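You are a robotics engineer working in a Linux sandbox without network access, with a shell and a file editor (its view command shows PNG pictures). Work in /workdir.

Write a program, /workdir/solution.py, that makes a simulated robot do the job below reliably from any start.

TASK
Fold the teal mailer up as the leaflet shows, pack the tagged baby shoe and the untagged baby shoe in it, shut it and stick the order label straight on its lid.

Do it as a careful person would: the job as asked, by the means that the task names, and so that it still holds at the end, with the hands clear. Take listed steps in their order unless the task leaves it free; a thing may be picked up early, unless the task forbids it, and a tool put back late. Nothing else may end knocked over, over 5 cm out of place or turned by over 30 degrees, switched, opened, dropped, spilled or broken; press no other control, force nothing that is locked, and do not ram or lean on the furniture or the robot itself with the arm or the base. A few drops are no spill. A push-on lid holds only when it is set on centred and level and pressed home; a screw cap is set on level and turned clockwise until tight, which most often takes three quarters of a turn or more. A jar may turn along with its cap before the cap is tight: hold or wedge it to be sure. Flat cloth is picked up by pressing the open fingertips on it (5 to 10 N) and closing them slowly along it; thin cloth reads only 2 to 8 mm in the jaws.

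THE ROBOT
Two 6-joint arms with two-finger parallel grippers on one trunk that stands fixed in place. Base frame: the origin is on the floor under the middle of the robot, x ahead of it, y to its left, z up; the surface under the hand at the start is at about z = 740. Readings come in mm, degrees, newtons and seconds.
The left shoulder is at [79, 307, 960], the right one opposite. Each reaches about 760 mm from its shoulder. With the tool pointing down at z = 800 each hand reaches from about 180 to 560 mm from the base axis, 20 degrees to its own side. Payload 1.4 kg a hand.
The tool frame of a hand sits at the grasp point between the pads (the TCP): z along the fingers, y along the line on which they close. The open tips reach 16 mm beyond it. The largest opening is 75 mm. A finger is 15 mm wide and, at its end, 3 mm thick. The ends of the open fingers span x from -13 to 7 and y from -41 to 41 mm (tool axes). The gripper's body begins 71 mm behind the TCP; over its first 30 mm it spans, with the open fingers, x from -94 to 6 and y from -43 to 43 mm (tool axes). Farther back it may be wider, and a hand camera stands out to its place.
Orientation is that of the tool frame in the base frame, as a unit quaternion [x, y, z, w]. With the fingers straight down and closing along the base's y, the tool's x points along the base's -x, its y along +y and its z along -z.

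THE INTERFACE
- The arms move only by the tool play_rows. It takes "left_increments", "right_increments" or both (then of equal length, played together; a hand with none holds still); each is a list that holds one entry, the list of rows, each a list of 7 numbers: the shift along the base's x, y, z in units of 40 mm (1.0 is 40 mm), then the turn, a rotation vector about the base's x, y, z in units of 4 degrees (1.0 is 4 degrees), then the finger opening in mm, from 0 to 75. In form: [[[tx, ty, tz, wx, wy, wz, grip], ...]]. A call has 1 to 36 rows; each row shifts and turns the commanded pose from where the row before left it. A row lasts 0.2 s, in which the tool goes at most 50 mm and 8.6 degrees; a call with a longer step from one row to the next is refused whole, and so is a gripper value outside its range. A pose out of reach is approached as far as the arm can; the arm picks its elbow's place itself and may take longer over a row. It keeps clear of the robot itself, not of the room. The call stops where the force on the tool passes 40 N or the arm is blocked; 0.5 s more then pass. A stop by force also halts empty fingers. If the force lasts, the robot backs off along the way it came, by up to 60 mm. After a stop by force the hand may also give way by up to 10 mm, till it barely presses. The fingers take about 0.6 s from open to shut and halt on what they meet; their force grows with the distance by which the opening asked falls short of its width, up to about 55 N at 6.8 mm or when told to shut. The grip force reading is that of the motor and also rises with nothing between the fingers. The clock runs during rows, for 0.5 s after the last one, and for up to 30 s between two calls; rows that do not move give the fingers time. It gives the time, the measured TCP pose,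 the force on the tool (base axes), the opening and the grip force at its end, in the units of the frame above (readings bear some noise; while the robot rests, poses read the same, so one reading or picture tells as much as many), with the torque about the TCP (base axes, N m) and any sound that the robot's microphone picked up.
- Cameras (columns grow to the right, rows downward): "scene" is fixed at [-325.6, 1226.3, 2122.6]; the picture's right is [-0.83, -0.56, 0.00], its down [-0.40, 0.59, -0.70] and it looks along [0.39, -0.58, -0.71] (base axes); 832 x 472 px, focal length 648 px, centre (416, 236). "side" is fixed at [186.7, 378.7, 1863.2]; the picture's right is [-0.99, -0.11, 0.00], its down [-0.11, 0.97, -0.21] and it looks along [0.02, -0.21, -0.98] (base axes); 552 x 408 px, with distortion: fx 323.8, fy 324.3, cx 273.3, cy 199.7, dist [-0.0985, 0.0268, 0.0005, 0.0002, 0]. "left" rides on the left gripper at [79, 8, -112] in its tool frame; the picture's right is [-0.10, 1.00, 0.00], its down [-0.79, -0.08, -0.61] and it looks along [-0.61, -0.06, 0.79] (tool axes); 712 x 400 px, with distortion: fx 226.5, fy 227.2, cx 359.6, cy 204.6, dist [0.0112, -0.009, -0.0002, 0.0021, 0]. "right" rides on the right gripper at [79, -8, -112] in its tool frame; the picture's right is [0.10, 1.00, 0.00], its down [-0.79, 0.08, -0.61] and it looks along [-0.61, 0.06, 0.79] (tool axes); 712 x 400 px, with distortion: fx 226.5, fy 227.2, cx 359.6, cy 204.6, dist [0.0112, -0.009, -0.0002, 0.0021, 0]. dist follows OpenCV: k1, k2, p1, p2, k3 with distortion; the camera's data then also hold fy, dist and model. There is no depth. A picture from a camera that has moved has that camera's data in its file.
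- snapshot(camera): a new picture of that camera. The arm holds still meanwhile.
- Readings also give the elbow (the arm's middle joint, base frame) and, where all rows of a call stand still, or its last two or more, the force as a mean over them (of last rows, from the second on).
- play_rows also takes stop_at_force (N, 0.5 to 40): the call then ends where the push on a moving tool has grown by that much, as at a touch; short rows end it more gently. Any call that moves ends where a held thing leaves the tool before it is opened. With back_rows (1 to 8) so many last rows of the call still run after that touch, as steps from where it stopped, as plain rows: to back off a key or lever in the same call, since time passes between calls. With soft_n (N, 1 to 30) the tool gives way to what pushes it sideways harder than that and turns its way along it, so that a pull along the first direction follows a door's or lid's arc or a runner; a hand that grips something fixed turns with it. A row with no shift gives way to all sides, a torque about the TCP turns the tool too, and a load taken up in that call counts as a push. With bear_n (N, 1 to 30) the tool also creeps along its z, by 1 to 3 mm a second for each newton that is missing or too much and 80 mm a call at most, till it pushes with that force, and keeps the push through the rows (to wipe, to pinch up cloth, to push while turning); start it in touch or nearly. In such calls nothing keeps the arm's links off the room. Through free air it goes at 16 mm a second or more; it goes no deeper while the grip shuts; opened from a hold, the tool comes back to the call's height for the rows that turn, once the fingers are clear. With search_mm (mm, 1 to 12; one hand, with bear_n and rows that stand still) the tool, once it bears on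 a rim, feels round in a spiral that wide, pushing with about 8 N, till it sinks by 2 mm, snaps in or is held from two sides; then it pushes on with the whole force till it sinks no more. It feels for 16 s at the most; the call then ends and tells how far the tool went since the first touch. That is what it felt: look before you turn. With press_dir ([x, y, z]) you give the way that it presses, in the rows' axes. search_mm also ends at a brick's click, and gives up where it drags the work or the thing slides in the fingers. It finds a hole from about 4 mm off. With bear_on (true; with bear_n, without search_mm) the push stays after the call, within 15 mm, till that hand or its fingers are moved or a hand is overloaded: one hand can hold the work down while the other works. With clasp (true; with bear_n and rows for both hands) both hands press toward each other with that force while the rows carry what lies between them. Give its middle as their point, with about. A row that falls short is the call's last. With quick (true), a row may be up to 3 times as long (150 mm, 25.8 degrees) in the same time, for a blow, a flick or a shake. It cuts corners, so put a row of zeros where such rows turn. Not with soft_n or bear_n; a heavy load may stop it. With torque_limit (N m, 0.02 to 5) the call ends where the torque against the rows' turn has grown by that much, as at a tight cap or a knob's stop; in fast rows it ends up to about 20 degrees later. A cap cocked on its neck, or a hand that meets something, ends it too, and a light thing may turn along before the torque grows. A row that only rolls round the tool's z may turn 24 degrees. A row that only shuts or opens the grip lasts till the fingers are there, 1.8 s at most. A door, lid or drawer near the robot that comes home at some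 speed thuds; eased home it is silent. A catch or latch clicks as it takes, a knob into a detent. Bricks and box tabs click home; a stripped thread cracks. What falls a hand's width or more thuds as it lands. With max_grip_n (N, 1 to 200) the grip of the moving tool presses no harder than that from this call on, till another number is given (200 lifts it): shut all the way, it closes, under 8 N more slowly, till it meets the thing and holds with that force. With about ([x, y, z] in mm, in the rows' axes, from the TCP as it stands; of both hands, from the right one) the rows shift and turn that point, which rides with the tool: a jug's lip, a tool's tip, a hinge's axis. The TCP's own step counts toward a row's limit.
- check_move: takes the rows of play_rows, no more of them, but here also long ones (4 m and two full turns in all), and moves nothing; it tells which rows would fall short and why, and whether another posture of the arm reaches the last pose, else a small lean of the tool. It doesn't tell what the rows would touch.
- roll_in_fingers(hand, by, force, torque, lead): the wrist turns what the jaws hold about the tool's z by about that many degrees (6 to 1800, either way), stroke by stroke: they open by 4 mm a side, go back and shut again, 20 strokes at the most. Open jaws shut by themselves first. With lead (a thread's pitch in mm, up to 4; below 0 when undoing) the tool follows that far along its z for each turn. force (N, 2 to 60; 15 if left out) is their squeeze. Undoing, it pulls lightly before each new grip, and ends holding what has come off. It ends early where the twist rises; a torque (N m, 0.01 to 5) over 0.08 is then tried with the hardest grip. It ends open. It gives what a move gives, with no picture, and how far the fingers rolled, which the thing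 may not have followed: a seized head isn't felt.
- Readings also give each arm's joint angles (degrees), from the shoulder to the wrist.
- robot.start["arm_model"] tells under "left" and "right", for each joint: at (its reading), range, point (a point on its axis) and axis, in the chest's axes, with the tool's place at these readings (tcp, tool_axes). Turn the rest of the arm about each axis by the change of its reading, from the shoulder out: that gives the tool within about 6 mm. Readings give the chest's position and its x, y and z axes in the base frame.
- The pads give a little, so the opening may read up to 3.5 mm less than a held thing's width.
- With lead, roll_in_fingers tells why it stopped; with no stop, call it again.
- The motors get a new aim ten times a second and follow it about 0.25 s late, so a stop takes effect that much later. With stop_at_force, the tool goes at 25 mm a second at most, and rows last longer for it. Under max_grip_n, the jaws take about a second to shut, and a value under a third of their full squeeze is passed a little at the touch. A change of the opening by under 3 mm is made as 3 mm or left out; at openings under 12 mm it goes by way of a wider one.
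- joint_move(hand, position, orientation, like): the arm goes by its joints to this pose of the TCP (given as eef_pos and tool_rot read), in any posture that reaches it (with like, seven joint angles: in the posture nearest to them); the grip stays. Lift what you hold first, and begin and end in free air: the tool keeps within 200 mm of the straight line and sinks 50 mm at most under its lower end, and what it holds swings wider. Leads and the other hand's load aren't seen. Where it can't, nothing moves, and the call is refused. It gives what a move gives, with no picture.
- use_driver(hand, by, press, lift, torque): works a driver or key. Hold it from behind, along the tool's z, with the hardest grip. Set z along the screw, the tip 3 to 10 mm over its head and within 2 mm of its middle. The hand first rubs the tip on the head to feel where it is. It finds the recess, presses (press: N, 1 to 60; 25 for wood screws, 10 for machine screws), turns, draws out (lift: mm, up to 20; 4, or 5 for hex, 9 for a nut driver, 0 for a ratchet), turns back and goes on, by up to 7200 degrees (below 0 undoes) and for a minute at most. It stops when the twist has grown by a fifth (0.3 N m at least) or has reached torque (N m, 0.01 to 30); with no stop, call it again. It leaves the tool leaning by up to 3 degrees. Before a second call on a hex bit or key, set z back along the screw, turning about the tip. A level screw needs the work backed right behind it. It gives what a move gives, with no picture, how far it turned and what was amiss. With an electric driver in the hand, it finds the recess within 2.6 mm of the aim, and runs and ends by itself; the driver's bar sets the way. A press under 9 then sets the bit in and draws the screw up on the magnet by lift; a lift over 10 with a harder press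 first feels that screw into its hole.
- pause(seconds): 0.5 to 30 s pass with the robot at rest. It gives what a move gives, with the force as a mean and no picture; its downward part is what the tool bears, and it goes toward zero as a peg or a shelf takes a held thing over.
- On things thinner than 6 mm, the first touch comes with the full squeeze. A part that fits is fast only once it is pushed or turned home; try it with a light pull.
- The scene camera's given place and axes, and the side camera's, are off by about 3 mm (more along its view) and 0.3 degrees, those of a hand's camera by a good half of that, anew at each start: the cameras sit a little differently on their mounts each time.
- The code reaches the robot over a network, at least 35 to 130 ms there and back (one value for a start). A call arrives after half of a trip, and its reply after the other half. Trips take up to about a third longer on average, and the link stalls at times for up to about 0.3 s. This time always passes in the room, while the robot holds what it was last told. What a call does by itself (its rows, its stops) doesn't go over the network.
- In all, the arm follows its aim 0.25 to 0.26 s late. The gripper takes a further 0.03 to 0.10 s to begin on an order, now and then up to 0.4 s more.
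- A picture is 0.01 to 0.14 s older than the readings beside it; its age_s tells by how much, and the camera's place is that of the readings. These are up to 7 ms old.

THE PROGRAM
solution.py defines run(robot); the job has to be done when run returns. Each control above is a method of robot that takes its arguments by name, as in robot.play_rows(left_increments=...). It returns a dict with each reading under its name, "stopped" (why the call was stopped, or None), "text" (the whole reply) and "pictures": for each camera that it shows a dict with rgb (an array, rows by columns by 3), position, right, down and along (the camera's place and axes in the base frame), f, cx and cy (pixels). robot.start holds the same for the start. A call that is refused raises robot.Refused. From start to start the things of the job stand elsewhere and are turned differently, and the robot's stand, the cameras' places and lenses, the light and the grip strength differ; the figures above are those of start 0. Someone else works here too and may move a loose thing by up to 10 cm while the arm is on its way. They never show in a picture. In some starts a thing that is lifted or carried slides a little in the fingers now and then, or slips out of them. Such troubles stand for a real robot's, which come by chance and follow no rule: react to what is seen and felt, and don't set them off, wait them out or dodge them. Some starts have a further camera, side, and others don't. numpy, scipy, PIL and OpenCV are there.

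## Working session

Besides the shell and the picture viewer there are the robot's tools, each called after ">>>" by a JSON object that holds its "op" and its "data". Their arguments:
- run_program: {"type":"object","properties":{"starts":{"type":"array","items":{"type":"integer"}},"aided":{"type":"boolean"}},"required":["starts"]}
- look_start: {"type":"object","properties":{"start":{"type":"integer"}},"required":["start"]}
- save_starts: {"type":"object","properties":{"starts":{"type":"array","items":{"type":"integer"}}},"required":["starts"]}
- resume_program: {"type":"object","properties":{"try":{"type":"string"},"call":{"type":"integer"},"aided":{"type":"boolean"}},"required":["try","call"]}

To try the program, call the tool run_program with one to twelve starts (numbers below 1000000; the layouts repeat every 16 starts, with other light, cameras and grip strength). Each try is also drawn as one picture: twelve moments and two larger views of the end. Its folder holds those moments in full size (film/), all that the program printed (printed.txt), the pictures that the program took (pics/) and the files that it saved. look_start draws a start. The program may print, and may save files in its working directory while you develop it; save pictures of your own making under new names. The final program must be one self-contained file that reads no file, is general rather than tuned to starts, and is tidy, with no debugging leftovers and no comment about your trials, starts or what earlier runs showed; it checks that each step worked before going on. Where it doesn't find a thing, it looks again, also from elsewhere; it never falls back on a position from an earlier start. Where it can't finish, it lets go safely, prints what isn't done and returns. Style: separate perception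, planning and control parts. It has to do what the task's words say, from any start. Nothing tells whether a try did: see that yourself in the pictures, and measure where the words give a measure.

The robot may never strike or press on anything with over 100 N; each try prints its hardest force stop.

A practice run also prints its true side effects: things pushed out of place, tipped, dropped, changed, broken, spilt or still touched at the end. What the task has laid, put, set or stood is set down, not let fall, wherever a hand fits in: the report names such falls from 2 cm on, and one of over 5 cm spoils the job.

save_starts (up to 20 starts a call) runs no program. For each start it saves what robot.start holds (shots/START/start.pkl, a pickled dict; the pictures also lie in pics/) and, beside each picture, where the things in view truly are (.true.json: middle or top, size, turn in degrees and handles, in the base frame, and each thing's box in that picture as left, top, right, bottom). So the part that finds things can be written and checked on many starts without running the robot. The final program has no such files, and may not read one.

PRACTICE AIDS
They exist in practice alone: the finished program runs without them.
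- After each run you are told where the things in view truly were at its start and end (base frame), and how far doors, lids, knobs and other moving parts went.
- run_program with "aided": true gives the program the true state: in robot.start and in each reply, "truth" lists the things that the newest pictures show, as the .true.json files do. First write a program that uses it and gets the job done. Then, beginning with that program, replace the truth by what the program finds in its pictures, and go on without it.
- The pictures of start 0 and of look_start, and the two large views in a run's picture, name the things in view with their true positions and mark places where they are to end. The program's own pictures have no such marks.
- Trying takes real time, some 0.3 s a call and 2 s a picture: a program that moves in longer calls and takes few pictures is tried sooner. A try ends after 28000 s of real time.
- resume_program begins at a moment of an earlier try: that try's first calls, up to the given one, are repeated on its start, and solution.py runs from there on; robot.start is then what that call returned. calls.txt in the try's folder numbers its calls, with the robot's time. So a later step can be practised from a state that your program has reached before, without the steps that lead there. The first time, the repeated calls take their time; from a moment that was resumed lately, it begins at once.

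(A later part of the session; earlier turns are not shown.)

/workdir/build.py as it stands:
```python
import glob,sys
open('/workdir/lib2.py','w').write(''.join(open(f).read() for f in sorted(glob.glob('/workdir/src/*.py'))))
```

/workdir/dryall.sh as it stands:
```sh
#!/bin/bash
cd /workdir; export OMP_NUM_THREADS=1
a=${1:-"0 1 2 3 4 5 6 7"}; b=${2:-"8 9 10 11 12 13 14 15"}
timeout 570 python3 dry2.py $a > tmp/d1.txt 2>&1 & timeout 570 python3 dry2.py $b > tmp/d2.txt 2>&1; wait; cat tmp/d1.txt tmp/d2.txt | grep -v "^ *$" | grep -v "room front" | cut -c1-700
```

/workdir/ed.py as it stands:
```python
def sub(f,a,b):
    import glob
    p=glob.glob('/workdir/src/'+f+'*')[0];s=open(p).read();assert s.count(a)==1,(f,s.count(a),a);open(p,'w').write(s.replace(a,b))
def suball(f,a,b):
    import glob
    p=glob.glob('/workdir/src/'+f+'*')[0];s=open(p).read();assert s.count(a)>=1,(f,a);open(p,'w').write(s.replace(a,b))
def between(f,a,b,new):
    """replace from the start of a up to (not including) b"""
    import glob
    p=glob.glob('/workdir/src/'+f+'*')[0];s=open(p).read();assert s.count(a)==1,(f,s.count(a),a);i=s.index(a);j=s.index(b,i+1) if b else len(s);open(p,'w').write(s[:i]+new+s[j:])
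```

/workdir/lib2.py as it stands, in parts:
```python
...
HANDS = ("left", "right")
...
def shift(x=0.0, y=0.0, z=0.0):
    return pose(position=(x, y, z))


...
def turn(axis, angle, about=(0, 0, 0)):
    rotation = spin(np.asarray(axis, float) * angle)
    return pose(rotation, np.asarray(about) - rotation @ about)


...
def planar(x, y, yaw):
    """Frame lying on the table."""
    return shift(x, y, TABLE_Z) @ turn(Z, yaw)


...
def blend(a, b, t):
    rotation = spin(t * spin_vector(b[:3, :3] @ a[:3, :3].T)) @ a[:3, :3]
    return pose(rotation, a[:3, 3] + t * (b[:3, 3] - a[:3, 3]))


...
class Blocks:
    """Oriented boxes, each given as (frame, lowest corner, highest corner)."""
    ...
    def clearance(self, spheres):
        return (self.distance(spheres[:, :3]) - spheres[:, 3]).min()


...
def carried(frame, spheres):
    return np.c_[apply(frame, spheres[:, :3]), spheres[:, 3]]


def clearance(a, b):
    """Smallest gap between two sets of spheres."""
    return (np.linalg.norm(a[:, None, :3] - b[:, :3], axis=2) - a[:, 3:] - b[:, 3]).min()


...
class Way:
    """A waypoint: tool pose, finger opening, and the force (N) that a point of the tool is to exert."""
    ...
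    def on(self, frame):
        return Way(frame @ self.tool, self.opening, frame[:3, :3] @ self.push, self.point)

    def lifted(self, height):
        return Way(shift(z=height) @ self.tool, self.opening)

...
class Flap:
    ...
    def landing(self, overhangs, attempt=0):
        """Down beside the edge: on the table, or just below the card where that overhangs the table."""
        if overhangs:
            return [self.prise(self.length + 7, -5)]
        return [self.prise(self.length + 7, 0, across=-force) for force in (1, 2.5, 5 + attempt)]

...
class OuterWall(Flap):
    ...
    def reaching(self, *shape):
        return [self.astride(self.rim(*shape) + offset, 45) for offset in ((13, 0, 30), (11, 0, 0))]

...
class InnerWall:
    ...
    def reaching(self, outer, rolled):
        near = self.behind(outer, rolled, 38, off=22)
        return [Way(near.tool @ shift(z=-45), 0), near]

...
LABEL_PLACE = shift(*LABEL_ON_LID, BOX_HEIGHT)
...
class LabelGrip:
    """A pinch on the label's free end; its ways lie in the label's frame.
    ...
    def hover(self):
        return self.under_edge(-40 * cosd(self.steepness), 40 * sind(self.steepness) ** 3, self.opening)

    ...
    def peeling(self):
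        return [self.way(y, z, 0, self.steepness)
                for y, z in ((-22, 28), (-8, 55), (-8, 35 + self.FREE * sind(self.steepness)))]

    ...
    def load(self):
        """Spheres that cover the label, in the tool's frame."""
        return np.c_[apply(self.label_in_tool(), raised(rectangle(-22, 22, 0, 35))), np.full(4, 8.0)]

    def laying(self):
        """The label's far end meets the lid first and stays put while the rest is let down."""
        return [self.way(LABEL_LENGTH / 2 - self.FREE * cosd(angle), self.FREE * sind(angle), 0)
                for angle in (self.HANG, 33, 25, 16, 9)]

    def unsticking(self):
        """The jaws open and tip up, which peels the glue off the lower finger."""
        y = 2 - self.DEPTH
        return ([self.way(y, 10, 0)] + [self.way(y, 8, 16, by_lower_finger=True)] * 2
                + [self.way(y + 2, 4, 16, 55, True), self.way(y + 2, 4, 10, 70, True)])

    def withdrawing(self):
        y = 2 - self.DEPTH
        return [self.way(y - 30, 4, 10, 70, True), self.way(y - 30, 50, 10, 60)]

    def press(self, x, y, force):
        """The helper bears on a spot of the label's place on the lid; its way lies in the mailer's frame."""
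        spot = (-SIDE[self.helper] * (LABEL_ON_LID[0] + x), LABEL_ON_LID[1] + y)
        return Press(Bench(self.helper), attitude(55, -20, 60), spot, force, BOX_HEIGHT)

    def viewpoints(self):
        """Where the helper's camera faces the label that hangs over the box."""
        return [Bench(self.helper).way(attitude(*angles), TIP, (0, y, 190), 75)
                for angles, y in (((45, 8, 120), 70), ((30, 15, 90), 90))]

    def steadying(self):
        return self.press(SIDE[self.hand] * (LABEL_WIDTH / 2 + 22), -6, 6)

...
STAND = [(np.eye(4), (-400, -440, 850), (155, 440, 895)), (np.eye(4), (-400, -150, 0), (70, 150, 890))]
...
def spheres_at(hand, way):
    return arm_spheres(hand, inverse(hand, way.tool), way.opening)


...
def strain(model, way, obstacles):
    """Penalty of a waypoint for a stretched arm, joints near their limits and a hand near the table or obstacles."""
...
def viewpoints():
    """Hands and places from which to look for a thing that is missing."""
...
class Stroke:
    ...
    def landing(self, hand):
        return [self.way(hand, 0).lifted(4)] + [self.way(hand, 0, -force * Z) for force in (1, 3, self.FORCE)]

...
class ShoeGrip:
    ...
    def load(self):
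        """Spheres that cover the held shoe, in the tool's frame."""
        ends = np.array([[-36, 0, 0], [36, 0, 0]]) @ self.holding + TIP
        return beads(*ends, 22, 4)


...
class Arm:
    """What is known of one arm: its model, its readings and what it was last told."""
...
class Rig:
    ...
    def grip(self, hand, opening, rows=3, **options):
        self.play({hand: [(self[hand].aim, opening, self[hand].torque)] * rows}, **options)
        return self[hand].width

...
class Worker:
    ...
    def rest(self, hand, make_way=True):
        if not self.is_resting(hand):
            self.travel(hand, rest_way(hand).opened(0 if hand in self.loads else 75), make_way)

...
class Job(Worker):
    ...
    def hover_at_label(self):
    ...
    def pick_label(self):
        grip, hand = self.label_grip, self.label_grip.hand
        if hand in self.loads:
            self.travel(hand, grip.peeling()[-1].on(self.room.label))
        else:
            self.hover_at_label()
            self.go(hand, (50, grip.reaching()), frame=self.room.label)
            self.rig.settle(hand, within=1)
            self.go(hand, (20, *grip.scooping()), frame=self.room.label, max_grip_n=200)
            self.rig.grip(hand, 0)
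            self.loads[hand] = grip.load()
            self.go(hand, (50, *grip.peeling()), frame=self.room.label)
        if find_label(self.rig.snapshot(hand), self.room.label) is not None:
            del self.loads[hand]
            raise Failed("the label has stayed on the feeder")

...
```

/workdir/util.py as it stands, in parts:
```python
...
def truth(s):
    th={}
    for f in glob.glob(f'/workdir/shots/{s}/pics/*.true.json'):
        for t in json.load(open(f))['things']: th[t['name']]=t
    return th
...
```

```bash
cd /workdir && python3 - <<'E'
from ed import *
sub('f_',"""        else:
            self.hover_at_label()
""","""        else:
            self.rest(grip.helper)
            self.hover_at_label()
""")
E
python3 build.py && ./dryall.sh "0" "14" | cut -c1-1500
```

```text
LAYOUT 0
   STANCE(370,25,-2)=2 shoe-l5(260,500,60) slide(370,25,-2)[(50,268),(115,0)] STANCE(425,80,-87)=0 STANCE(460,-105,-90)=24 STANCE(425,80,-90)=0 STANCE(410,80,-87)=1 carry(425,80,-87) carry(460,-105,-90) carry(425,80,-90) shoe-l6(448,80,-90) shoe-l0(400,80,-90) STANCE(420,15,-73)=7 carry(420,15,-73) left ('left', -32, 1)
   sim 805 calls 273 shots 105 cpu 28 []
   turn the mailer:carry2433 wingl=4; lock the right side:lock_side2555 wingr=-5; lock the right side:lock_side2556 wingr=-5; lock the right side:lock_side2557 wingr=-5; lock the right side:lock_side2558 wingr=-4; lock the left side:lock_side2549 wingl=1; lock the left side:lock_side2549 wingr=-9; lock the left side:lock_side2555 wingl=-6; lock the left side:lock_side2556 wingl=-6; lock the left side:lock_side2557 wingl=-6; lock the left side:lock_side2558 wingl=-6; pack the first shoe:pick_shoe2575 wingr=-9; pack the first shoe:pick_shoe2575 cardr=-9; stick the label on:stick_label2722 hh=-21
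LAYOUT 14
   STANCE(400,15,-180)=0 shoe-l5(580,300,60) slide(334,32,-106)[(-112,90),(50,268)] slide(351,28,-143)[(-115,0),(102,195)] slide(400,15,-180)[(-115,0),(50,268)] STANCE(380,-5,-93)=15 carry(380,-5,-93) shoe-l2(403,-6,-93) shoe-l2(355,-4,-93) STANCE(380,0,-90)=0 right ('left', -24, 1)
   sim 771 calls 254 shots 105 cpu 26 ['lay the blank ready:7']
   lock the right side:lock_side2555 wingr=-6; lock the right side:lock_side2556 wingr=-6; lock the right side:lock_side2557 wingr=-6; lock the right side:lock_side2558 wingr=-5; lock the left side:lock_side2549 wingl=1; lock the left side:lock_side2549 wingr=-10; lock the left side:lock_side2555 wingl=-6; lock the left side:lock_side2556 wingl=-6; lock the left side:lock_side2557 wingl=-6; lock the left side:lock_side2558 wingl=-5; pack the first shoe:pick_shoe2575 wingr=-10; pack the first shoe:pick_shoe2575 cardr=-10; stick the label on:stick_label2722 hh=-31; stick the label on:stick_label2732 hh=0; press the label and the lid down:smooth_label2737 hh=0
```

```bash
cd /workdir && cat src/c_perception.py
```

```text
# =============================================================================
# Perception: pictures and colours
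# =============================================================================

TEAL = np.array([75.0, 150.0, 157.0], np.float32)
_CORNERS = np.vstack([np.eye(3), -np.eye(3), unit(list(itertools.product((-1, 1), repeat=3)))])


class Picture:
    """A picture with its camera's lens and pose, and what is known of its pixels."""

    def __init__(self, camera, data, arms):
        self.camera, self.arms = camera, arms
        self.rgb = np.asarray(data["rgb"])
        self.height, self.width = self.rgb.shape[:2]
        self.focal = np.array([data["f"], data.get("fy", data["f"])], float)
        self.centre = np.array([data["cx"], data["cy"]], float)
        self.distortion = np.array(data.get("dist", np.zeros(5)), float)
        axes = np.array([data["right"], data["down"], data["along"]], float).T
        self.pose = pose(Rotation.from_matrix(axes).as_matrix(), data["position"])
        self.gain = np.ones(3, np.float32)
        self.hidden = np.zeros(self.rgb.shape[:2], bool)

    def project(self, points, camera=None):
        """Pixels of points; those behind the camera or far off its axis come out far outside."""
        local = apply(invert(self.pose if camera is None else camera), points)
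        depth = np.maximum(local[..., 2], 1e-3)
        x, y = local[..., 0] / depth, local[..., 1] / depth
        k1, k2, p1, p2, k3 = self.distortion
        r2 = np.minimum(x * x + y * y, 3.6)
        radial = 1 + r2 * (k1 + r2 * (k2 + r2 * k3))
        xc, yc = np.clip(x, -2, 2), np.clip(y, -2, 2)
        u = x * radial + 2 * p1 * xc * yc + p2 * (r2 + 2 * xc * xc)
        v = y * radial + p1 * (r2 + 2 * yc * yc) + 2 * p2 * xc * yc
        return np.clip(np.stack([u, v], -1) * self.focal + self.centre, -2e4, 2e4)

    def inside(self, pixels, border=4):
        return ((pixels >= border) & (pixels <= np.array([self.width, self.height]) - 1 - border)).all(-1)

    def shows(self, pixels):
        """Which pixels lie in the picture and off the robot's arms."""
        u, v = np.moveaxis(np.clip(pixels, 0, (self.width - 1, self.height - 1)).round().astype(int), -1, 0)
        return self.inside(pixels) & ~self.hidden[v, u]

    def silhouette(self, polygons, shrink=1):
        """Mask of flat polygons in space, cut off just before the camera."""
        mask = np.zeros((self.height // shrink, self.width // shrink), np.uint8)
        points = np.vstack(polygons)
        cuts = np.cumsum([len(polygon) for polygon in polygons[:-1]], dtype=int)
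        depths = np.split((points - self.pose[:3, 3]) @ self.pose[:3, 2] - 15, cuts)
        for polygon, pixels, depth in zip(polygons, np.split(self.project(points), cuts), depths):
            if depth.max() <= 0:
                continue
            if depth.min() < 0:
                after, beyond = np.roll(polygon, -1, axis=0), np.roll(depth, -1)
                crossing = polygon + (after - polygon) * (depth / (depth - beyond + 1e-9))[:, None]
                pixels = self.project(np.stack([polygon, crossing], 1)[np.c_[depth >= 0, depth * beyond < 0]])
            cv2.fillPoly(mask, [(((pixels + 0.5) / shrink - 0.5) * 8).round().astype(np.int32)], 1, shift=3)
        return mask

    def register(self, models):
        """Takes a hand camera's pose from its arm's model, and marks the pixels that the arms hide."""
        if self.camera in HANDS:
            self.pose = models[self.camera].camera(self.arms[self.camera][0])
        mask = np.zeros(self.hidden.shape, np.uint8)
        for hand, (posture, opening) in self.arms.items():
            spheres = models[hand].spheres(posture[0], opening)
            parts = [*FINGERS, PALM, MOTOR]
            if hand != self.camera:
                parts += [STALK, WRIST_JOINTS, LOWER_LINK, UPPER_LINK]
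            for part in parts:
                points = (spheres[part, None, :3] + (spheres[part, None, 3:] + 2) * _CORNERS).reshape(-1, 3)
                points = points[(points - self.pose[:3, 3]) @ self.pose[:3, 2] > 15]
                if len(points):
                    cv2.fillConvexPoly(mask, cv2.convexHull(self.project(points).astype(np.int32)), 1)
        self.hidden = mask > 0

    def colours(self):
        """Brightness, and how much redder and bluer than green each pixel is."""
        rgb = cv2.GaussianBlur(self.rgb.astype(np.float32), (0, 0), 0.6) * self.gain
        light = rgb.mean(2)
        return light, (rgb[..., 0] - rgb[..., 1]) / (light + 8), (rgb[..., 2] - rgb[..., 1]) / (light + 8)


def white_balance(picture):
    """Gains that give the mailer its known colour, or None if the picture shows too little of it."""
    rgb = picture.rgb.astype(np.float32)
    teal = (np.minimum(rgb[..., 1], rgb[..., 2]) > 1.55 * rgb[..., 0]) & (rgb[..., 1] > 50)
    teal = cv2.erode(teal.astype(np.uint8), np.ones((7, 7), np.uint8)) > 0
    return TEAL / np.median(rgb[teal], axis=0) if teal.sum() > 300 else None


def ramp(values, none, full):
    return np.clip((values - none) / (full - none), 0, 1)


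def is_teal(light, red, blue):
    return ramp(red, -0.2, -0.35)


def is_wood(light, red, blue):
    return ramp(blue, -0.09, -0.16) * ramp(blue, -0.6, -0.45) * ramp(red, -0.02, 0.04)


def is_white(light, red, blue):
    return ramp(light, 85, 125) * ramp(np.hypot(red, blue), 0.19, 0.12)


def is_pink(light, red, blue):
    return ramp(red, 0.08, 0.2) * ramp(blue, -0.08, 0.0) * ramp(light, 30, 50)


def mailer_evidence(*colours):
    return 1.3 * is_teal(*colours) - 0.7 * is_wood(*colours) - 0.3


def shoe_evidence(*colours):
    return 0.6 + 0.4 * is_pink(*colours) - 1.6 * np.maximum(is_wood(*colours), is_teal(*colours))


def feeder_evidence(light, red, blue):
    return is_white(light, red, blue) - ramp(light, 115, 90) * ramp(blue, -0.05, 0.05) * ramp(red, -0.3, -0.2)


def sample(image, pixels):
    """Bilinear values of an image on a two-dimensional array of pixels."""
    pixels = pixels.astype(np.float32)
    if not pixels.size:
        return np.zeros(pixels.shape[:2] + image.shape[2:], image.dtype)
    return cv2.remap(image, pixels[..., 0], pixels[..., 1], cv2.INTER_LINEAR, borderMode=cv2.BORDER_REPLICATE)


# =============================================================================
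# Perception: finding shapes on a plane
# =============================================================================

TABLE_AREA = (100.0, 900.0, -700.0, 800.0)


class Chart:
    """Evidence from several pictures, mapped on a part of a frame's xy plane; nought where nothing is seen."""

    def __init__(self, pictures, evidence, frame, area, cell):
        self.frame, self.cell, self.origin = frame, cell, np.array(area[::2], float)
        self.xy = np.stack(np.meshgrid(np.arange(*area[:2], cell), np.arange(*area[2:], cell)), -1)
        points = apply(frame, np.dstack([self.xy, 0 * self.xy[..., 0]]))
        total, weights = np.zeros((2, *self.xy.shape[:2]), np.float32)
        for picture in pictures:
            pixels = picture.project(points)
            sight = picture.pose[:3, 3] - points
            sharpness = picture.focal[0] * np.abs(sight @ frame[:3, 2]) / (sight**2).sum(-1)
            weight = picture.shows(pixels) * sharpness
            total += weight * sample(evidence(*picture.colours()), pixels)
            weights += weight
        self.values, self.seen = total / (weights + 1e-3), weights > 0

    def match(self, parts, yaws, allowed=None):
        """Best place of a pattern of (polygon, weight) parts, later ones on top: its frame and its score up to 1."""
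        reach = int(max(np.linalg.norm(polygon, axis=1).max() for polygon, _ in parts) / self.cell) + 1
        best = (-np.inf, None)
        for yaw in yaws:
            kernel = np.zeros((2 * reach + 1,) * 2, np.float32)
            for polygon, weight in parts:
                corners = polygon @ spin(Z * yaw)[:2, :2].T / self.cell + reach
                cv2.fillPoly(kernel, [(corners * 8).round().astype(np.int32)], weight, shift=3)
            scores = cv2.filter2D(self.values, -1, kernel / np.abs(kernel).sum(), borderType=cv2.BORDER_CONSTANT)
            if allowed is not None:
                scores[~allowed] = -1
            at = np.unravel_index(scores.argmax(), scores.shape)
            if scores[at] > best[0]:
                best = (scores[at], self.frame @ shift(*self.xy[at]) @ turn(Z, yaw))
        return best[1], best[0]

    def within(self, polygon):
        mask = np.zeros(self.values.shape, np.uint8)
        cv2.fillPoly(mask, [((polygon - self.origin) / self.cell).round().astype(np.int32)], 1)
        return mask > 0


def find_blank(pictures):
    chart = Chart(pictures, mailer_evidence, planar(0, 0, 0), TABLE_AREA, 8.0)
    frame, score = chart.match([(BLANK_OUTLINE, 1)], range(0, 360, 5))
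    return frame if score > 0.3 else None


def find_table(pictures):
    """The table's outline, and how far ahead the leaflet's foot stands."""
    wood, white = (Chart(pictures, kind, planar(0, 0, 0), TABLE_AREA, 4.0) for kind in (is_wood, is_white))
    bare = cv2.morphologyEx((wood.values > 0.5).astype(np.uint8), cv2.MORPH_OPEN, np.ones((7, 7), np.uint8))
    contours = sorted(cv2.findContours(bare, cv2.RETR_EXTERNAL, cv2.CHAIN_APPROX_SIMPLE)[0], key=cv2.contourArea)
    if not contours:
        raise Failed("the table is not in sight")
    large = [c for c in contours if cv2.contourArea(c) > 0.15 * cv2.contourArea(contours[-1])]
    outline = (cv2.convexHull(np.vstack(large))[:, 0] * wood.cell + wood.origin).astype(np.float32)
    board = cv2.erode((white.values > 0.5).astype(np.uint8), np.ones((25, 3), np.uint8)) > 0
    board &= white.within(outline) & (white.xy[..., 0] > outline[:, 0].min() + 380)
    return outline, (white.xy[board][:, 0].min() if board.any() else outline[:, 0].max()) - 10.0


SHOE_PATTERN = [(rectangle(-68, 68, -33, 33), -0.6), (rectangle(-52, 52, -19, 19), 1)]


def find_shoes(pictures, outline, count, cell=4.0, area=TABLE_AREA):
    """Frames of up to so many shoes within an outline, x along each."""
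    plane = shift(z=TABLE_Z + SHOE_HEIGHT / 2)
    chart, pink = (Chart(pictures, kind, plane, area, cell) for kind in (shoe_evidence, is_pink))
    allowed = chart.within(outline) & (cv2.blur(pink.values, (int(70 / cell),) * 2) > 0.025)
    shoes = []
    while len(shoes) < count and allowed.any():
        frame, score = chart.match(SHOE_PATTERN, np.arange(0, 180, 1.5 * cell), allowed)
        if score < 0.3:
            break
        shoes.append(shift(z=-SHOE_HEIGHT / 2) @ frame)
        allowed &= ~chart.within(apply(frame, raised(rectangle(-90, 90, -34, 34)))[:, :2])
    return shoes


def find_shoe_near(picture, expected, others):
    """The shoe nearest to its expected frame, other known shoes aside, headed like that frame; or None."""
    area = np.repeat(expected[:2, 3], 2) + (-190, 190, -190, 190)
    shoes = [shoe for shoe in find_shoes([picture], rectangle(*area), 2, 2.5, area)
             if all(gap(shoe, other)[0] > min(35, gap(shoe, expected)[0]) for other in others)]
    if not shoes:
        return None
    shoe = min(shoes, key=lambda shoe: gap(shoe, expected)[0])
    return shoe @ turn(Z, 180 * (gap(shoe, expected)[1] > 90))


def shoe_lies_at(picture, spot):
    chart = Chart([picture], shoe_evidence, spot @ shift(z=SHOE_HEIGHT * 0.7), (-50, 50, -16, 16), 2.0)
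    return (chart.values > 0).sum() > 0.35 * chart.seen.sum()


LABEL_SHAPE = rectangle(-LABEL_WIDTH / 2, LABEL_WIDTH / 2, -LABEL_LENGTH / 2, LABEL_LENGTH / 2)
GLARE = 0.4  # So much larger (mm) white paper looks on each side.
LABEL_PATTERN = [(LABEL_SHAPE + 4 * np.sign(LABEL_SHAPE), -1), (LABEL_SHAPE, 1),
                 (LABEL_SHAPE - 4 * np.sign(LABEL_SHAPE), 0)]


def find_feeder(pictures, outline):
    """Frame of the label that the feeder offers to the robot, or None."""
    chart = Chart(pictures, feeder_evidence, shift(z=TABLE_Z + FEEDER_HEIGHT), TABLE_AREA, 4.0)
    chart.values[~chart.within(outline) & (chart.values < 0)] = 0
    frame, score = chart.match([(FEEDER_TOP, -1), (LABEL_SHAPE, 2)], range(-165, -14, 3), chart.within(outline))
    if score <= 0.45:
        return None
    nearest = sorted(pictures, key=lambda picture: gap(picture.pose, frame)[0])
    fits = (find_label(picture, frame) for picture in nearest if picture.shows(picture.project(frame[:3, 3])))
    return next((fit for fit in fits if fit is not None), frame)


# =============================================================================
# Perception: fitting outlines
# =============================================================================

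def outline_samples(polygon, spacing=4.0):
    """Points along a counter-clockwise polygon, with their outward normals."""
    points, normals = [], []
    for a, b in zip(polygon, np.roll(polygon, -1, axis=0)):
        length = np.linalg.norm(b - a)
        if length >= 6:
            along = (b - a) / length
            for distance in np.linspace(2.5, length - 2.5, max(1, int(length / spacing))):
                points.append([*(a + along * distance), 0])
                normals.append([along[1], -along[0], 0])
    return np.array(points), np.array(normals)


def edge_normals(picture, camera, points, normals, tangents):
    """Pixels of edge points, and the unit image normals that point out of the shape."""
    pixels = picture.project(points, camera)
    along = picture.project(points + tangents, camera) - pixels
    across = np.c_[along[:, 1], -along[:, 0]] / (np.linalg.norm(along, axis=1, keepdims=True) + 1e-9)
    outward = ((picture.project(points + normals, camera) - pixels) * across).sum(1)
    return pixels, across * np.sign(outward)[:, None]


def tealness(picture):
    light, red, blue = picture.colours()
    return (blue / 2 - red) * (light + 8)


def profiles(image, pixels, normals, span):
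    """Values along the normals, half a pixel apart, to three pixels beyond the span."""
    offsets = np.arange(-span - 3, span + 3.01, 0.5)
    points = pixels[:, None] + normals[:, None] * offsets[None, :, None]
    return sample(image, points) if len(points) else np.zeros((0, len(offsets)))


def strongest(change, pixels, normals, least):
    """Pixels where a change along the normals peaks, and whether it is large enough."""
    best = np.clip(change.argmax(1), 1, change.shape[1] - 2)
    before, peak, after = (change[np.arange(len(best)), best + k] for k in (-1, 0, 1))
    fraction = np.clip(0.5 * (before - after) / (before - 2 * peak + after - 1e-6), -1, 1)
    offset = 0.5 * (best + fraction - (change.shape[1] - 1) / 2)
    return pixels + normals * offset[:, None], (peak > least) & (before > 0) & (after > 0)


def find_edges(image, pixels, normals, span, contrast=8.0):
    """Searches along the normals for a fall from clearly positive to clearly negative values."""
    values = profiles(image, pixels, normals, span)
    fall = (values[:, 4:-8] - values[:, 8:-4]) * ((values[:, :-12] > contrast) & (values[:, 12:] < -contrast))
< truncated lines 305-327 >
... the outline points that it sees, or None."""
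    image, camera = tealness(picture), invert(blank) @ picture.pose
    points, normals = outline_samples(BLANK_OUTLINE)
    tangents = np.cross(Z, normals)
    for span in spans:
        points[:, 2] = np.where(((camera[:3, 3] - points) * normals).sum(1) > 0, CARD / 2, CARD)
        pixels, across = edge_normals(picture, camera, points, normals, tangents)
        edges, found = find_edges(image, pixels, across, span)
        found &= picture.shows(edges)
        if found.sum() < 40:
            return None

        def moved(x):
            return pose(spin(x[:3]) @ camera[:3, :3], camera[:3, 3] + x[3:])

        step, errors = robust_steps(
            lambda x: ((picture.project(points[found], moved(x)) - edges[found]) * across[found]).sum(1),
            np.zeros(6), span / 5, np.array([0.03] * 3 + [0.003] * 3))
        camera = moved(step)
    good = np.abs(errors) < 1.0
    return (camera, points[found][good]) if good.sum() >= 60 and good.mean() > 0.75 else None


def view_of_blank(picture, blank):
    """The same, found afresh in the picture if the blank is not where it is expected."""
    view = fit_blank(picture, blank)
    if view is None:
        blank = find_blank([picture])
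        view = None if blank is None else fit_blank(picture, blank)
    return view


def find_label(picture, guess, reach=20.0):
    """Frame of the label near a guess and parallel to it, or None; its apparent size tells its height."""
    area = np.array([-1, 1, -1, 1]) * (reach + 60)
    chart = Chart([picture], lambda *colours: 2 * is_white(*colours) - 1, guess, area, 1.0)
    rough = chart.match(LABEL_PATTERN, range(-24, 25, 2), np.abs(chart.xy).max(-1) <= reach)[0]
    points, normals = outline_samples(LABEL_SHAPE + GLARE * np.sign(LABEL_SHAPE), 3.0)
    white = cv2.GaussianBlur(picture.rgb.min(2).astype(np.float32), (0, 0), 0.6)
    image = 100 * white / (np.percentile(sample(white, picture.project(apply(rough, 0.8 * points))[None]), 75) + 1) - 72

    def moved(x):
        return rough @ shift(*x[:3]) @ turn(Z, x[3])

    x = np.zeros(4)
    for span in (6, 4, 3, 3):
        pixels, across = edge_normals(picture, invert(moved(x)) @ picture.pose, points, normals, np.cross(Z, normals))
        edges, found = find_edges(image, pixels, across, span)
        found &= picture.shows(edges)
        x, errors = robust_steps(
            lambda x: ((picture.project(apply(moved(x), points[found])) - edges[found]) * across[found]).sum(1),
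            x, span / 5, np.array([0.01, 0.01, 0.05, 0.01]))
    agreeing = (np.abs(errors) < 1.0).sum()
    return moved(x) if agreeing >= max(25, 0.5 * picture.shows(pixels).sum()) else None


FINGERTIPS = np.array([[5.5, -39.7, 16.0], [5.5, 39.7, 16.0]])


def fingertip_pixels(picture, mount):
    """Pixels of the two open fingertips in a hand camera's picture."""
    image = picture.rgb.max(2).astype(np.float32)
    tips = []
    for u, v in np.round(picture.project(FINGERTIPS, mount)).astype(int):
        patch = cv2.resize(image[v - 14:v + 22, u - 18:u + 18], None, fx=4, fy=4, interpolation=cv2.INTER_CUBIC)
        level = (np.percentile(patch[-40:], 15) + np.median(patch[:24])) / 2
        labels = cv2.connectedComponents((patch < level).astype(np.uint8))[1]
        rows, columns = np.nonzero(labels == np.bincount(labels[-8:].ravel(), minlength=2)[1:].argmax() + 1)
        near = (rows >= rows.min(initial=999) + 6) & (rows < rows.min(initial=999) + 22)
        if len(rows) < 100 or not near.any():
            return None
        tips.append([u - 18.5 + (columns[near].mean() + 0.5) / 4, v - 14.5 + rows.min() / 4])
    return np.array(tips)


def calibrate_fingers(model, pictures):
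    """Finds where the camera sits relative to the fingertips."""
    tips = [found for found in (fingertip_pixels(p, model.mount) for p in pictures) if found is not None]
    if tips:
        model.finger_shift = least_squares(
            lambda x: np.r_[(pictures[0].project(FINGERTIPS, shift(*x) @ model.mount)
                             - np.median(tips, axis=0)).ravel() / 0.3, x / 2.5], np.zeros(3)).x


def calibrate_arms(models, sessions):
    """Fits both arm models to sessions, each a guess of the blank's frame and views (picture, camera, points).

    Gives the frame in the last session and the mean error of its worst view, in pixels."""
    seen = [(index, picture, points[::len(points) // 16], picture.project(points[::len(points) // 16], camera))
            for index, (_, views) in enumerate(sessions) for picture, camera, points in views]
    size = 2 * len(ArmModel.PRIOR)

    def frames(x):
        return [blank @ shift(*change[:2]) @ turn(Z, change[2])
                for (blank, _), change in zip(sessions, x[size:].reshape(-1, 3))]

    def errors(x):
        for hand, change in zip(HANDS, x[:size].reshape(2, -1)):
            models[hand].adopt(ArmModel.PRIOR + change)
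        blanks = frames(x)
        return [picture.project(apply(blanks[index], points),
                                models[picture.camera].camera(picture.arms[picture.camera][0])) - pixels
                for index, picture, points, pixels in seen]

    damping = 4 / np.r_[ArmModel.SPREAD, ArmModel.SPREAD, np.tile((30, 30, 4), len(sessions))] ** 2
    x = np.zeros(len(damping))
    for scale in (100.0, 8.0, 2.0):
        x = robust_steps(lambda x: np.concatenate(errors(x), axis=None), x, scale, damping, rounds=2)[0]
    misfits = [np.linalg.norm(error, axis=1).mean() for error in errors(x)]
    return frames(x)[-1], max(misfits[-len(sessions[-1][1]):])


# =============================================================================
# Perception: following the mailer as it is folded
# =============================================================================

def _panel_map():
    """The flat blank in cells of one millimetre, each with its panel's number."""
    cells = np.full((2 * MAP_REACH, 2 * MAP_REACH), 255, np.uint8)
    for index, panel in enumerate(PANELS.values()):
        cv2.fillPoly(cells, [((panel[3] + MAP_REACH) * 8).round().astype(np.int32)], index, shift=3)
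    return cells


def panel_at(points):
    u, v = np.moveaxis(np.clip(points[..., :2] + MAP_REACH + 0.5, 0, 2 * MAP_REACH - 1).astype(int), -1, 0)
    return PANEL_MAP[v, u]


MAP_REACH = 300
PANEL_MAP = _panel_map()
_RIMS = [outline_samples(panel[3], 6.0) for panel in PANELS.values()]
RIM_PANEL = np.concatenate([np.full(len(points), index) for index, (points, _) in enumerate(_RIMS)])
RIM_POINTS, RIM_NORMALS = (np.vstack(part) for part in zip(*_RIMS))
RIM_NEIGHBOUR = panel_at(RIM_POINTS + 3 * RIM_NORMALS)


def in_plain_sight(frames, eye, points):
    """Which points no panel hides from an eye."""
    local = (np.vstack([eye, points]) - frames[:, None, :3, 3]) @ frames[:, :3, :3] - CARD / 2 * Z
    eyes, local = local[:, :1], local[:, 1:]
    behind = (eyes[..., 2] * local[..., 2] < 0) & (np.abs(local[..., 2]) > 1.5)
    crossing = eyes + (local - eyes) * (eyes[..., 2:] / (eyes[..., 2:] - local[..., 2:] + 1e-9))
    return ~(behind & (panel_at(crossing) == np.arange(len(frames))[:, None])).any(0)


class MailerView:
    """One picture, prepared for comparing it with models of the mailer."""

    SHRINK, DIRECTIONS, EDGE_WORTH = 3, 6, 5.0

    def __init__(self, picture):
        self.picture = picture
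        colours = picture.colours()
        teal = is_teal(*colours).astype(np.float32)
        self.tealness = tealness(picture)
        self.shade = np.log(colours[0] + 8)
        self.area = self.shrunk(mailer_evidence(*colours) * ~picture.hidden) * self.SHRINK**2
        self.teal = float((teal * ~picture.hidden).sum())
        features = cv2.GaussianBlur(np.dstack([self.shade * 16, teal * 6]), (0, 0), 1.2)
        du, dv = (cv2.Sobel(features, cv2.CV_32F, *order, scale=1 / 8) for order in ((1, 0), (0, 1)))
        near_teal = cv2.dilate(teal, np.ones((5, 5), np.uint8))
        self.edges = []
        for angle in np.arange(self.DIRECTIONS) * 180 / self.DIRECTIONS:
            across, along = (np.abs(du * cosd(a) + dv * sind(a)).max(2) for a in (angle, angle + 90))
            strength = cv2.dilate(ramp(across - along, 0.1, 0.7) * near_teal, np.ones((5, 5), np.uint8))
            self.edges.append(cv2.blur(strength, (5, 5)))
        self.edges = np.array(self.edges)

    def shrunk(self, image):
        rows, columns = (size // self.SHRINK for size in image.shape)
        return cv2.resize(image[:rows * self.SHRINK, :columns * self.SHRINK].astype(np.float32), (columns, rows),
                          interpolation=cv2.INTER_AREA)

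    def rims(self, frames):
        """The rim points that should show as edges: number, place on the panel, pixel, normal and scale."""
        eye = self.picture.pose[:3, 3]
        rotations, origins = frames[RIM_PANEL, :3, :3], frames[RIM_PANEL, :3, 3]
        local = RIM_POINTS + CARD * Z * (((eye - origins) * rotations[:, :, 2]).sum(1) > 0)[:, None]
        points, normals, tangents = (np.einsum("nij,nj->ni", rotations, v)
                                     for v in (local, RIM_NORMALS, np.cross(Z, RIM_NORMALS)))
        points += origins
        pixels, across = edge_normals(self.picture, None, points, normals, tangents)
        neighbours = frames[np.minimum(RIM_NEIGHBOUR, len(frames) - 1), :3, 2]
        smooth = (RIM_NEIGHBOUR < len(frames)) & ((neighbours * rotations[:, :, 2]).sum(1) > cosd(25))
        shown = np.flatnonzero(~smooth & self.picture.shows(pixels))
        shown = shown[in_plain_sight(frames, eye, points[shown])]
        scale = np.linalg.norm(self.picture.project(points[shown] + tangents[shown]) - pixels[shown], axis=1)
        return shown, local[shown], pixels[shown], across[shown], scale

    def covered(self, polygons):
        """Teal that a model covers, less what it covers wrongly, in pixels."""
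        return self.area[self.picture.silhouette(polygons, self.SHRINK) > 0].sum()

    def edge_support(self, frames):
        _, _, pixels, across, scale = self.rims(frames)
        direction = np.round(np.arctan2(across[:, 1], across[:, 0]) / np.pi * self.DIRECTIONS).astype(int)
        u, v = pixels.round().astype(int).T
        return self.EDGE_WORTH * 6.0 * np.minimum(scale, 2.5) @ (self.edges[direction % self.DIRECTIONS, v, u] - 0.35)

    def match_edges(self, mailer, span):
        """Rim points that have an edge near them: panel, place on it, the edge's pixel and its normal."""
        shown, local, pixels, across, _ = self.rims(mailer.frames())
        inner = sample(self.picture.silhouette(mailer.polygons()), (pixels + 3.5 * across)[None])[0] > 0
        edges, found = find_edges(self.tealness, pixels, across, span)
        steps, stepped = find_steps(self.shade, pixels, across, span)
        edges = np.where(inner[:, None], steps, edges)
        found = np.where(inner, stepped, found) & self.picture.shows(edges)
        return RIM_PANEL[shown[found]], local[found], edges[found], across[found]


class MailerTracker:
    """Fits the mailer's model to pictures: first by search, then by least squares on its edges."""

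    def __init__(self, pictures):
        self.views = [MailerView(picture) for picture in pictures]
        self.teal = sum(view.teal for view in self.views) + 1.0

    def overlap(self, mailer):
        polygons = mailer.polygons()
        return sum(view.covered(polygons) for view in self.views) / self.teal

    def score(self, mailer):
        frames = mailer.frames()
        return self.overlap(mailer) + sum(view.edge_support(frames) for view in self.views) / self.teal

    def search_place(self, mailer, step, score):
        best = score(mailer)
        while step >= 2:
            moves = [m for s in (step, -step) for m in (shift(x=s), shift(y=s), turn(Z, s / 2.5))]
            trials = [mailer.moved_to(mailer.frame @ move) for move in moves]
            scores = [score(trial) for trial in trials]
            if max(scores) > best:
                best, mailer = max(scores), trials[int(np.argmax(scores))]
            else:
                step /= 2
        return mailer

    def search_fold(self, mailer, name, low, high, expected):
        angles = np.r_[np.arange(low, high + 0.1, 3.0), expected]
        scores = [self.score(mailer.with_folds({name: angle})) - 4e-3 * min(1.0, abs(angle - expected) / 30)
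                  for angle in angles]
        return mailer.with_folds({name: angles[np.argmax(scores)]})

    def refine(self, mailer, spreads):
        """Also gives how many rim points agree with the fit."""
        damping = 3.0 / np.array([4.0, 4.0, 2.0, *spreads.values()]) ** 2

        def model(x):
            folds = {name: mailer.folds[name] + change for name, change in zip(spreads, x[3:])}
            return Mailer(mailer.frame @ shift(*x[:2]) @ turn(Z, x[2]), mailer.folds | folds)

        def residuals(x):
            frames = model(x).frames()
            return np.concatenate([
                ((view.picture.project(np.einsum("nij,nj->ni", frames[panel, :3, :3], local) + frames[panel, :3, 3])
                  - edges) * across).sum(1) for view, (panel, local, edges, across) in zip(self.views, seen)])

        x = np.zeros(len(damping))
        for span in (8, 5, 4):
            seen = [view.match_edges(model(x), span) for view in self.views]
            x, errors = robust_steps(residuals, x, span / 4, damping, rounds=2)
        return model(x), int((np.abs(errors) < 1.5).sum())

    def search(self, mailer, doubtful, expected):
        for _ in range(2):
            for name, (low, high) in doubtful.items():
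                mailer = self.search_fold(mailer, name, low, high, expected[name])
            mailer = self.search_place(mailer, 4.0, self.score)
        return mailer

    def fit(self, mailer, doubtful):
        """The mailer as the pictures show it; doubtful gives the range of each fold that may be far off."""
        starts = [mailer, self.search_place(mailer, 8.0, self.overlap)]
        distance, angle = gap(starts[0].frame, starts[1].frame)
        found = [self.search(start, doubtful, mailer.folds) for start in starts[:1 + (distance + 2 * angle > 5)]]
        best = max(found, key=lambda trial: self.score(trial) - 3e-4 * gap(trial.frame, mailer.frame)[0])
        spreads = {name: 4.0 if name in doubtful else 1.5 for name, angle in best.folds.items()
                   if name in doubtful or abs(angle) > 3}
        return self.refine(best, spreads)

    def explains(self, mailer, agreeing):
        return agreeing >= 25 and self.overlap(mailer) > 0.7

    def find_again(self, mailer):
        """Looks for a mailer that has been moved."""
        trials = [mailer.moved_to(shift(x, y) @ mailer.frame @ turn(Z, yaw))
                  for x, y, yaw in itertools.product(range(-120, 121, 40), range(-120, 121, 40), (-20, 0, 20))]
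        trials.sort(key=self.overlap, reverse=True)
        return max((self.search_place(trial, 16.0, self.overlap) for trial in trials[:3]), key=self.score)
```

```bash
cd /workdir && sed -n '2718,2738p' lib2.py && sed -n '/^def arm_spheres/,/^class ArmModel/p' src/a_geometry.py && grep -n "BELOW_ELBOW\|^HAND\|^PALM\|FINGERS" src/a_geometry.py
```

```text
        hover = grip.laying()[0].lifted(30)
        self.travel(hand, hover.on(self.mailer.frame @ LABEL_PLACE))
        self.rig.settle(hand, within=1)
        spot = LABEL_PLACE @ invert(self.label_slip())
        self.approach(grip.helper, steady.hover)
        self.bear_down(steady)
        self.look(*HANDS)
        frame = self.mailer.frame @ spot
        self.go(hand, (40, hover.lifted(-20)), frame=frame)
        self.rig.settle(hand, within=1)
        del self.loads[hand]
        self.go(hand, (30, *grip.laying()), frame=frame)
        self.work(grip.helper, (50, steady.landing[0], steady.landing[0].lifted(8), press.landing[0].lifted(8),
                                *press.landing))
        self.go(hand, (40, *grip.unsticking()), (20, grip.withdrawing()[0]), (50, grip.withdrawing()[1]), frame=frame)

    def smooth_label(self):
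        """Dabs the label down all over, which also presses the lid home, and looks at both."""
        grip, hand = self.label_grip, self.label_grip.helper
        self.rest(grip.hand)
        self.approach(hand, grip.press(0, 0, 0).hover, doubtful={"lid": (60, 93)})
def arm_spheres(hand, q, opening):
    """Spheres that cover an arm, from the fingers to the shoulder."""
    tool, (shoulder, elbow, wrist, cross) = chain(hand, q)
    local = np.vstack([(_FINGER + (0, opening / 2, 0, 0)) * (1, sign, 1, 1) for sign in (1, -1)]
                      + [_PALM, _MOTOR, _STALK])
    swing = spin(Z * -SIDE[hand] * q[0])
    ahead = np.cross(swing[:, 1], unit(wrist - cross))
    crook = elbow + swing @ spin(Y * (q[1] + q[2] - 90)) @ (50, 0, FOREARM[2])
    return np.vstack([carried(tool, local),
                      [[*(cross + reach * ahead), 37] for reach in (45, 72)], [[*wrist, 50]],
                      beads(crook, wrist, 38, 5), beads(elbow, shoulder, 48, 4)])


def carried(frame, spheres):
    return np.c_[apply(frame, spheres[:, :3]), spheres[:, 3]]


def clearance(a, b):
    """Smallest gap between two sets of spheres."""
    return (np.linalg.norm(a[:, None, :3] - b[:, :3], axis=2) - a[:, 3:] - b[:, 3]).min()


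def own_gap(spheres):
    """Gap between a hand and its own upper arm."""
    return clearance(spheres[:STALK.stop], spheres[UPPER_LINK])


class ArmModel:
21:HANDS = ("left", "right")
236:*FINGERS, PALM, MOTOR, STALK, WRIST_JOINTS, LOWER_LINK, UPPER_LINK = map(slice, _ENDS, _ENDS[1:])
237:HAND, BELOW_ELBOW = slice(WRIST_JOINTS.stop), slice(LOWER_LINK.stop)
```

```bash
cd /workdir && cat > tmp/hh.py <<'E'
import sys;sys.path.insert(0,'/workdir')
from lib2 import *
np.set_printoptions(suppress=True,precision=0,linewidth=200)
for F in (planar(420,15,-73),planar(380,0,-90),planar(420,-40,-100)):
  print('frame')
  for side in (1,-1):
    for skew in (-32,-16,0,16,32):
        g=LabelGrip('right',skew,side);hover=g.laying()[0].lifted(30).on(F@LABEL_PLACE)
        S=spheres_at('right',hover);L=carried(hover.tool,g.load())
        def gp(w): 
            s=spheres_at('left',w.on(F));return clearance(s,S),clearance(s,L)
        v=g.viewpoints();st=g.steadying().hover
        line=lambda a,b:np.min([gp(Way(blend(a.tool,b.tool,t),a.opening+(b.opening-a.opening)*t)) for t in np.linspace(0,1,12)],axis=0)
        lay=min(clearance(spheres_at('right',w.on(F@LABEL_PLACE)),spheres_at('left',p.on(F))) for w in g.laying()+g.unsticking()+g.withdrawing() for p in (g.steadying().landing[0],g.press(0,15,12).landing[0]))
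        print(side,skew,'v0',np.array(gp(v[0])),'v1',np.array(gp(v[1])),'st',np.array(gp(st)),'v0-st',line(v[0],st),'v1-st',line(v[1],st),'v0-v1',line(*v),'lay',round(lay))
E
python3 tmp/hh.py
```

```text
frame
1 -32 v0 [37. 51.] v1 [58. 64.] st [ 5. 20.] v0-st [ 5. 14.] v1-st [ 5. 13.] v0-v1 [37. 51.] lay -11
1 -16 v0 [40. 51.] v1 [65. 64.] st [29. 20.] v0-st [27. 14.] v1-st [29. 13.] v0-v1 [40. 51.] lay 1
1 0 v0 [43. 51.] v1 [73. 64.] st [47. 20.] v0-st [33. 14.] v1-st [38. 13.] v0-v1 [43. 51.] lay 26
1 16 v0 [49. 51.] v1 [73. 64.] st [51. 20.] v0-st [37. 14.] v1-st [40. 13.] v0-v1 [49. 51.] lay 26
1 32 v0 [61. 51.] v1 [74. 64.] st [53. 20.] v0-st [39. 14.] v1-st [42. 13.] v0-v1 [61. 51.] lay 25
-1 -32 v0 [38. 51.] v1 [60. 64.] st [44. 20.] v0-st [35. 14.] v1-st [38. 13.] v0-v1 [38. 51.] lay 19
-1 -16 v0 [42. 51.] v1 [70. 64.] st [50. 20.] v0-st [36. 14.] v1-st [39. 13.] v0-v1 [42. 51.] lay 25
-1 0 v0 [52. 51.] v1 [73. 64.] st [51. 20.] v0-st [37. 14.] v1-st [40. 13.] v0-v1 [52. 51.] lay 26
-1 16 v0 [60. 51.] v1 [74. 64.] st [52. 20.] v0-st [39. 14.] v1-st [41. 13.] v0-v1 [60. 51.] lay 26
-1 32 v0 [61. 51.] v1 [74. 64.] st [54. 20.] v0-st [40. 14.] v1-st [42. 13.] v0-v1 [61. 51.] lay 25
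frame
1 -32 v0 [37. 51.] v1 [58. 64.] st [ 5. 20.] v0-st [ 5. 14.] v1-st [ 5. 13.] v0-v1 [37. 51.] lay -11
1 -16 v0 [40. 51.] v1 [65. 64.] st [29. 20.] v0-st [27. 14.] v1-st [29. 13.] v0-v1 [40. 51.] lay 1
1 0 v0 [43. 51.] v1 [73. 64.] st [47. 20.] v0-st [33. 14.] v1-st [38. 13.] v0-v1 [43. 51.] lay 26
1 16 v0 [49. 51.] v1 [73. 64.] st [51. 20.] v0-st [37. 14.] v1-st [40. 13.] v0-v1 [49. 51.] lay 26
1 32 v0 [61. 51.] v1 [74. 64.] st [53. 20.] v0-st [39. 14.] v1-st [42. 13.] v0-v1 [61. 51.] lay 25
-1 -32 v0 [38. 51.] v1 [60. 64.] st [44. 20.] v0-st [35. 14.] v1-st [38. 13.] v0-v1 [38. 51.] lay 21
-1 -16 v0 [42. 51.] v1 [70. 64.] st [50. 20.] v0-st [36. 14.] v1-st [39. 13.] v0-v1 [42. 51.] lay 25
-1 0 v0 [52. 51.] v1 [73. 64.] st [51. 20.] v0-st [37. 14.] v1-st [40. 13.] v0-v1 [52. 51.] lay 26
-1 16 v0 [60. 51.] v1 [74. 64.] st [52. 20.] v0-st [39. 14.] v1-st [41. 13.] v0-v1 [60. 51.] lay 26
-1 32 v0 [61. 51.] v1 [74. 64.] st [54. 20.] v0-st [40. 14.] v1-st [42. 13.] v0-v1 [61. 51.] lay 25
frame
1 -32 v0 [37. 51.] v1 [52. 64.] st [-7. 20.] v0-st [-7. 14.] v1-st [-7. 13.] v0-v1 [37. 51.] lay -60
1 -16 v0 [40. 51.] v1 [50. 64.] st [28. 20.] v0-st [27. 14.] v1-st [28. 13.] v0-v1 [40. 51.] lay -33
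1 0 v0 [43. 51.] v1 [73. 64.] st [47. 20.] v0-st [33. 14.] v1-st [38. 13.] v0-v1 [43. 51.] lay -5
1 16 v0 [49. 51.] v1 [73. 64.] st [51. 20.] v0-st [37. 14.] v1-st [40. 13.] v0-v1 [49. 51.] lay 23
1 32 v0 [61. 51.] v1 [74. 64.] st [53. 20.] v0-st [39. 14.] v1-st [42. 13.] v0-v1 [61. 51.] lay 22
-1 -32 v0 [38. 51.] v1 [49. 64.] st [44. 20.] v0-st [35. 14.] v1-st [38. 13.] v0-v1 [38. 51.] lay -1
-1 -16 v0 [42. 51.] v1 [70. 64.] st [50. 20.] v0-st [36. 14.] v1-st [39. 13.] v0-v1 [42. 51.] lay 17
-1 0 v0 [52. 51.] v1 [73. 64.] st [51. 20.] v0-st [37. 14.] v1-st [40. 13.] v0-v1 [52. 51.] lay 23
-1 16 v0 [60. 51.] v1 [74. 64.] st [52. 20.] v0-st [39. 14.] v1-st [41. 13.] v0-v1 [60. 51.] lay 23
-1 32 v0 [61. 51.] v1 [74. 64.] st [54. 20.] v0-st [40. 14.] v1-st [42. 13.] v0-v1 [61. 51.] lay 22
```

```bash
cd /workdir && cat > tmp/hh2.py <<'E'
import sys;sys.path.insert(0,'/workdir')
from lib2 import *
from util import load,truth
np.set_printoptions(suppress=True,precision=0,linewidth=200)
F=planar(400,0,-85)
def hh(g):
    return min(clearance(spheres_at(g.hand,w.on(F@LABEL_PLACE)),spheres_at(g.helper,p.on(F))) for w in g.laying()[::2]+g.unsticking()[-1:]+g.withdrawing() for p in (g.steadying().landing[0],g.press(0,15,12).landing[0]))
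print({(s,k):round(hh(LabelGrip('right',k,s))) for s in (1,-1) for k in range(-32,33,8)})
for n in range(16):
    st=load(n);models={h:Arm(h,st).model for h in HANDS};T=truth(n);t=T['order label'];lab=shift(*t['centre'])@turn(Z,t['yaw'])
    ob=Blocks(STAND)
    out=[]
    for side in (1,-1):
        row=[]
        for skew in range(-32,33,8):
            c=min((abs(skew)/4+(s-35)/1.5+sum(strain(models['right'],w.on(lab),ob) for w in (g.hover(),g.reaching(),g.peeling()[-1])),s) for s in range(35,76,10) for g in [LabelGrip('right',skew,side,s)])
            row.append(f'{min(c[0],999):.0f}/{c[1]}')
        out.append(' '.join(row))
    print(n,'|',' || '.join(out))
E
python3 tmp/hh2.py
```

```text
{(1, -32): -11, (1, -24): -14, (1, -16): 1, (1, -8): 16, (1, 0): 27, (1, 8): 27, (1, 16): 27, (1, 24): 27, (1, 32): 27, (-1, -32): 21, (-1, -24): 25, (-1, -16): 27, (-1, -8): 27, (-1, 0): 27, (-1, 8): 27, (-1, 16): 27, (-1, 24): 27, (-1, 32): 27}
0 | 43/75 43/75 45/75 46/75 48/75 55/75 63/75 73/75 85/75 || 999/75 978/75 779/75 611/75 488/75 127/75 100/75 94/75 92/75
1 | 8/35 6/35 4/35 2/35 3/35 21/35 266/35 437/75 522/75 || 8/35 6/35 4/35 2/35 0/35 2/35 4/35 6/35 8/35
2 | 8/35 6/35 4/35 2/35 1/35 5/35 10/35 11/35 11/35 || 21/35 7/35 7/35 7/35 5/35 4/35 4/35 6/35 8/35
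3 | 274/35 412/35 480/35 599/35 749/75 842/75 974/75 999/75 999/35 || 8/35 6/35 4/35 2/35 0/35 2/35 7/35 691/35 861/45
4 | 465/75 542/75 636/75 761/75 905/75 999/75 999/75 999/35 765/35 || 40/75 37/75 31/75 29/75 20/65 20/55 17/55 17/45 19/35
5 | 8/35 6/35 4/35 2/35 0/35 2/35 4/35 6/35 8/35 || 8/35 6/35 4/35 2/35 0/35 2/35 4/35 6/35 8/35
6 | 8/35 6/35 4/35 2/35 0/35 2/35 4/35 6/35 8/35 || 431/75 75/75 16/35 3/35 0/35 2/35 4/35 6/35 8/35
7 | 8/35 8/35 8/35 6/35 2/35 23/35 77/75 432/75 518/75 || 13/35 8/35 4/35 2/35 0/35 2/35 4/35 6/35 8/35
8 | 8/35 6/35 4/35 2/35 0/35 3/35 4/35 6/35 8/35 || 8/35 6/35 5/35 2/35 0/35 2/35 4/35 6/35 8/35
9 | 309/75 261/75 192/75 143/75 219/75 479/75 615/75 798/75 999/75 || 250/75 161/75 70/75 30/75 27/75 29/75 24/65 26/65 22/55
10 | 154/35 6/35 4/35 2/35 0/35 2/35 4/35 6/35 8/35 || 999/75 999/75 886/75 765/75 667/75 592/35 461/35 395/35 222/35
11 | 302/45 419/35 497/75 558/75 638/75 744/75 874/75 999/75 999/75 || 15/45 6/35 4/35 2/35 0/35 2/35 4/35 6/35 14/35
12 | 8/35 6/35 4/35 2/35 0/35 2/35 4/35 6/35 8/35 || 288/75 29/35 6/35 2/35 0/35 2/35 4/35 6/35 8/35
13 | 9/35 9/35 8/35 9/45 7/45 9/45 11/45 13/45 22/35 || 15/45 13/45 11/45 9/45 7/45 4/35 4/35 6/35 8/35
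14 | 8/35 6/35 6/35 9/45 7/45 9/45 9/35 11/35 56/75 || 15/45 13/45 11/45 7/35 1/35 2/35 4/35 6/35 8/35
15 | 471/45 500/35 618/35 726/75 818/75 935/75 999/75 999/75 999/35 || 8/35 6/35 4/35 2/35 0/35 2/35 4/35 8/35 215/55
```

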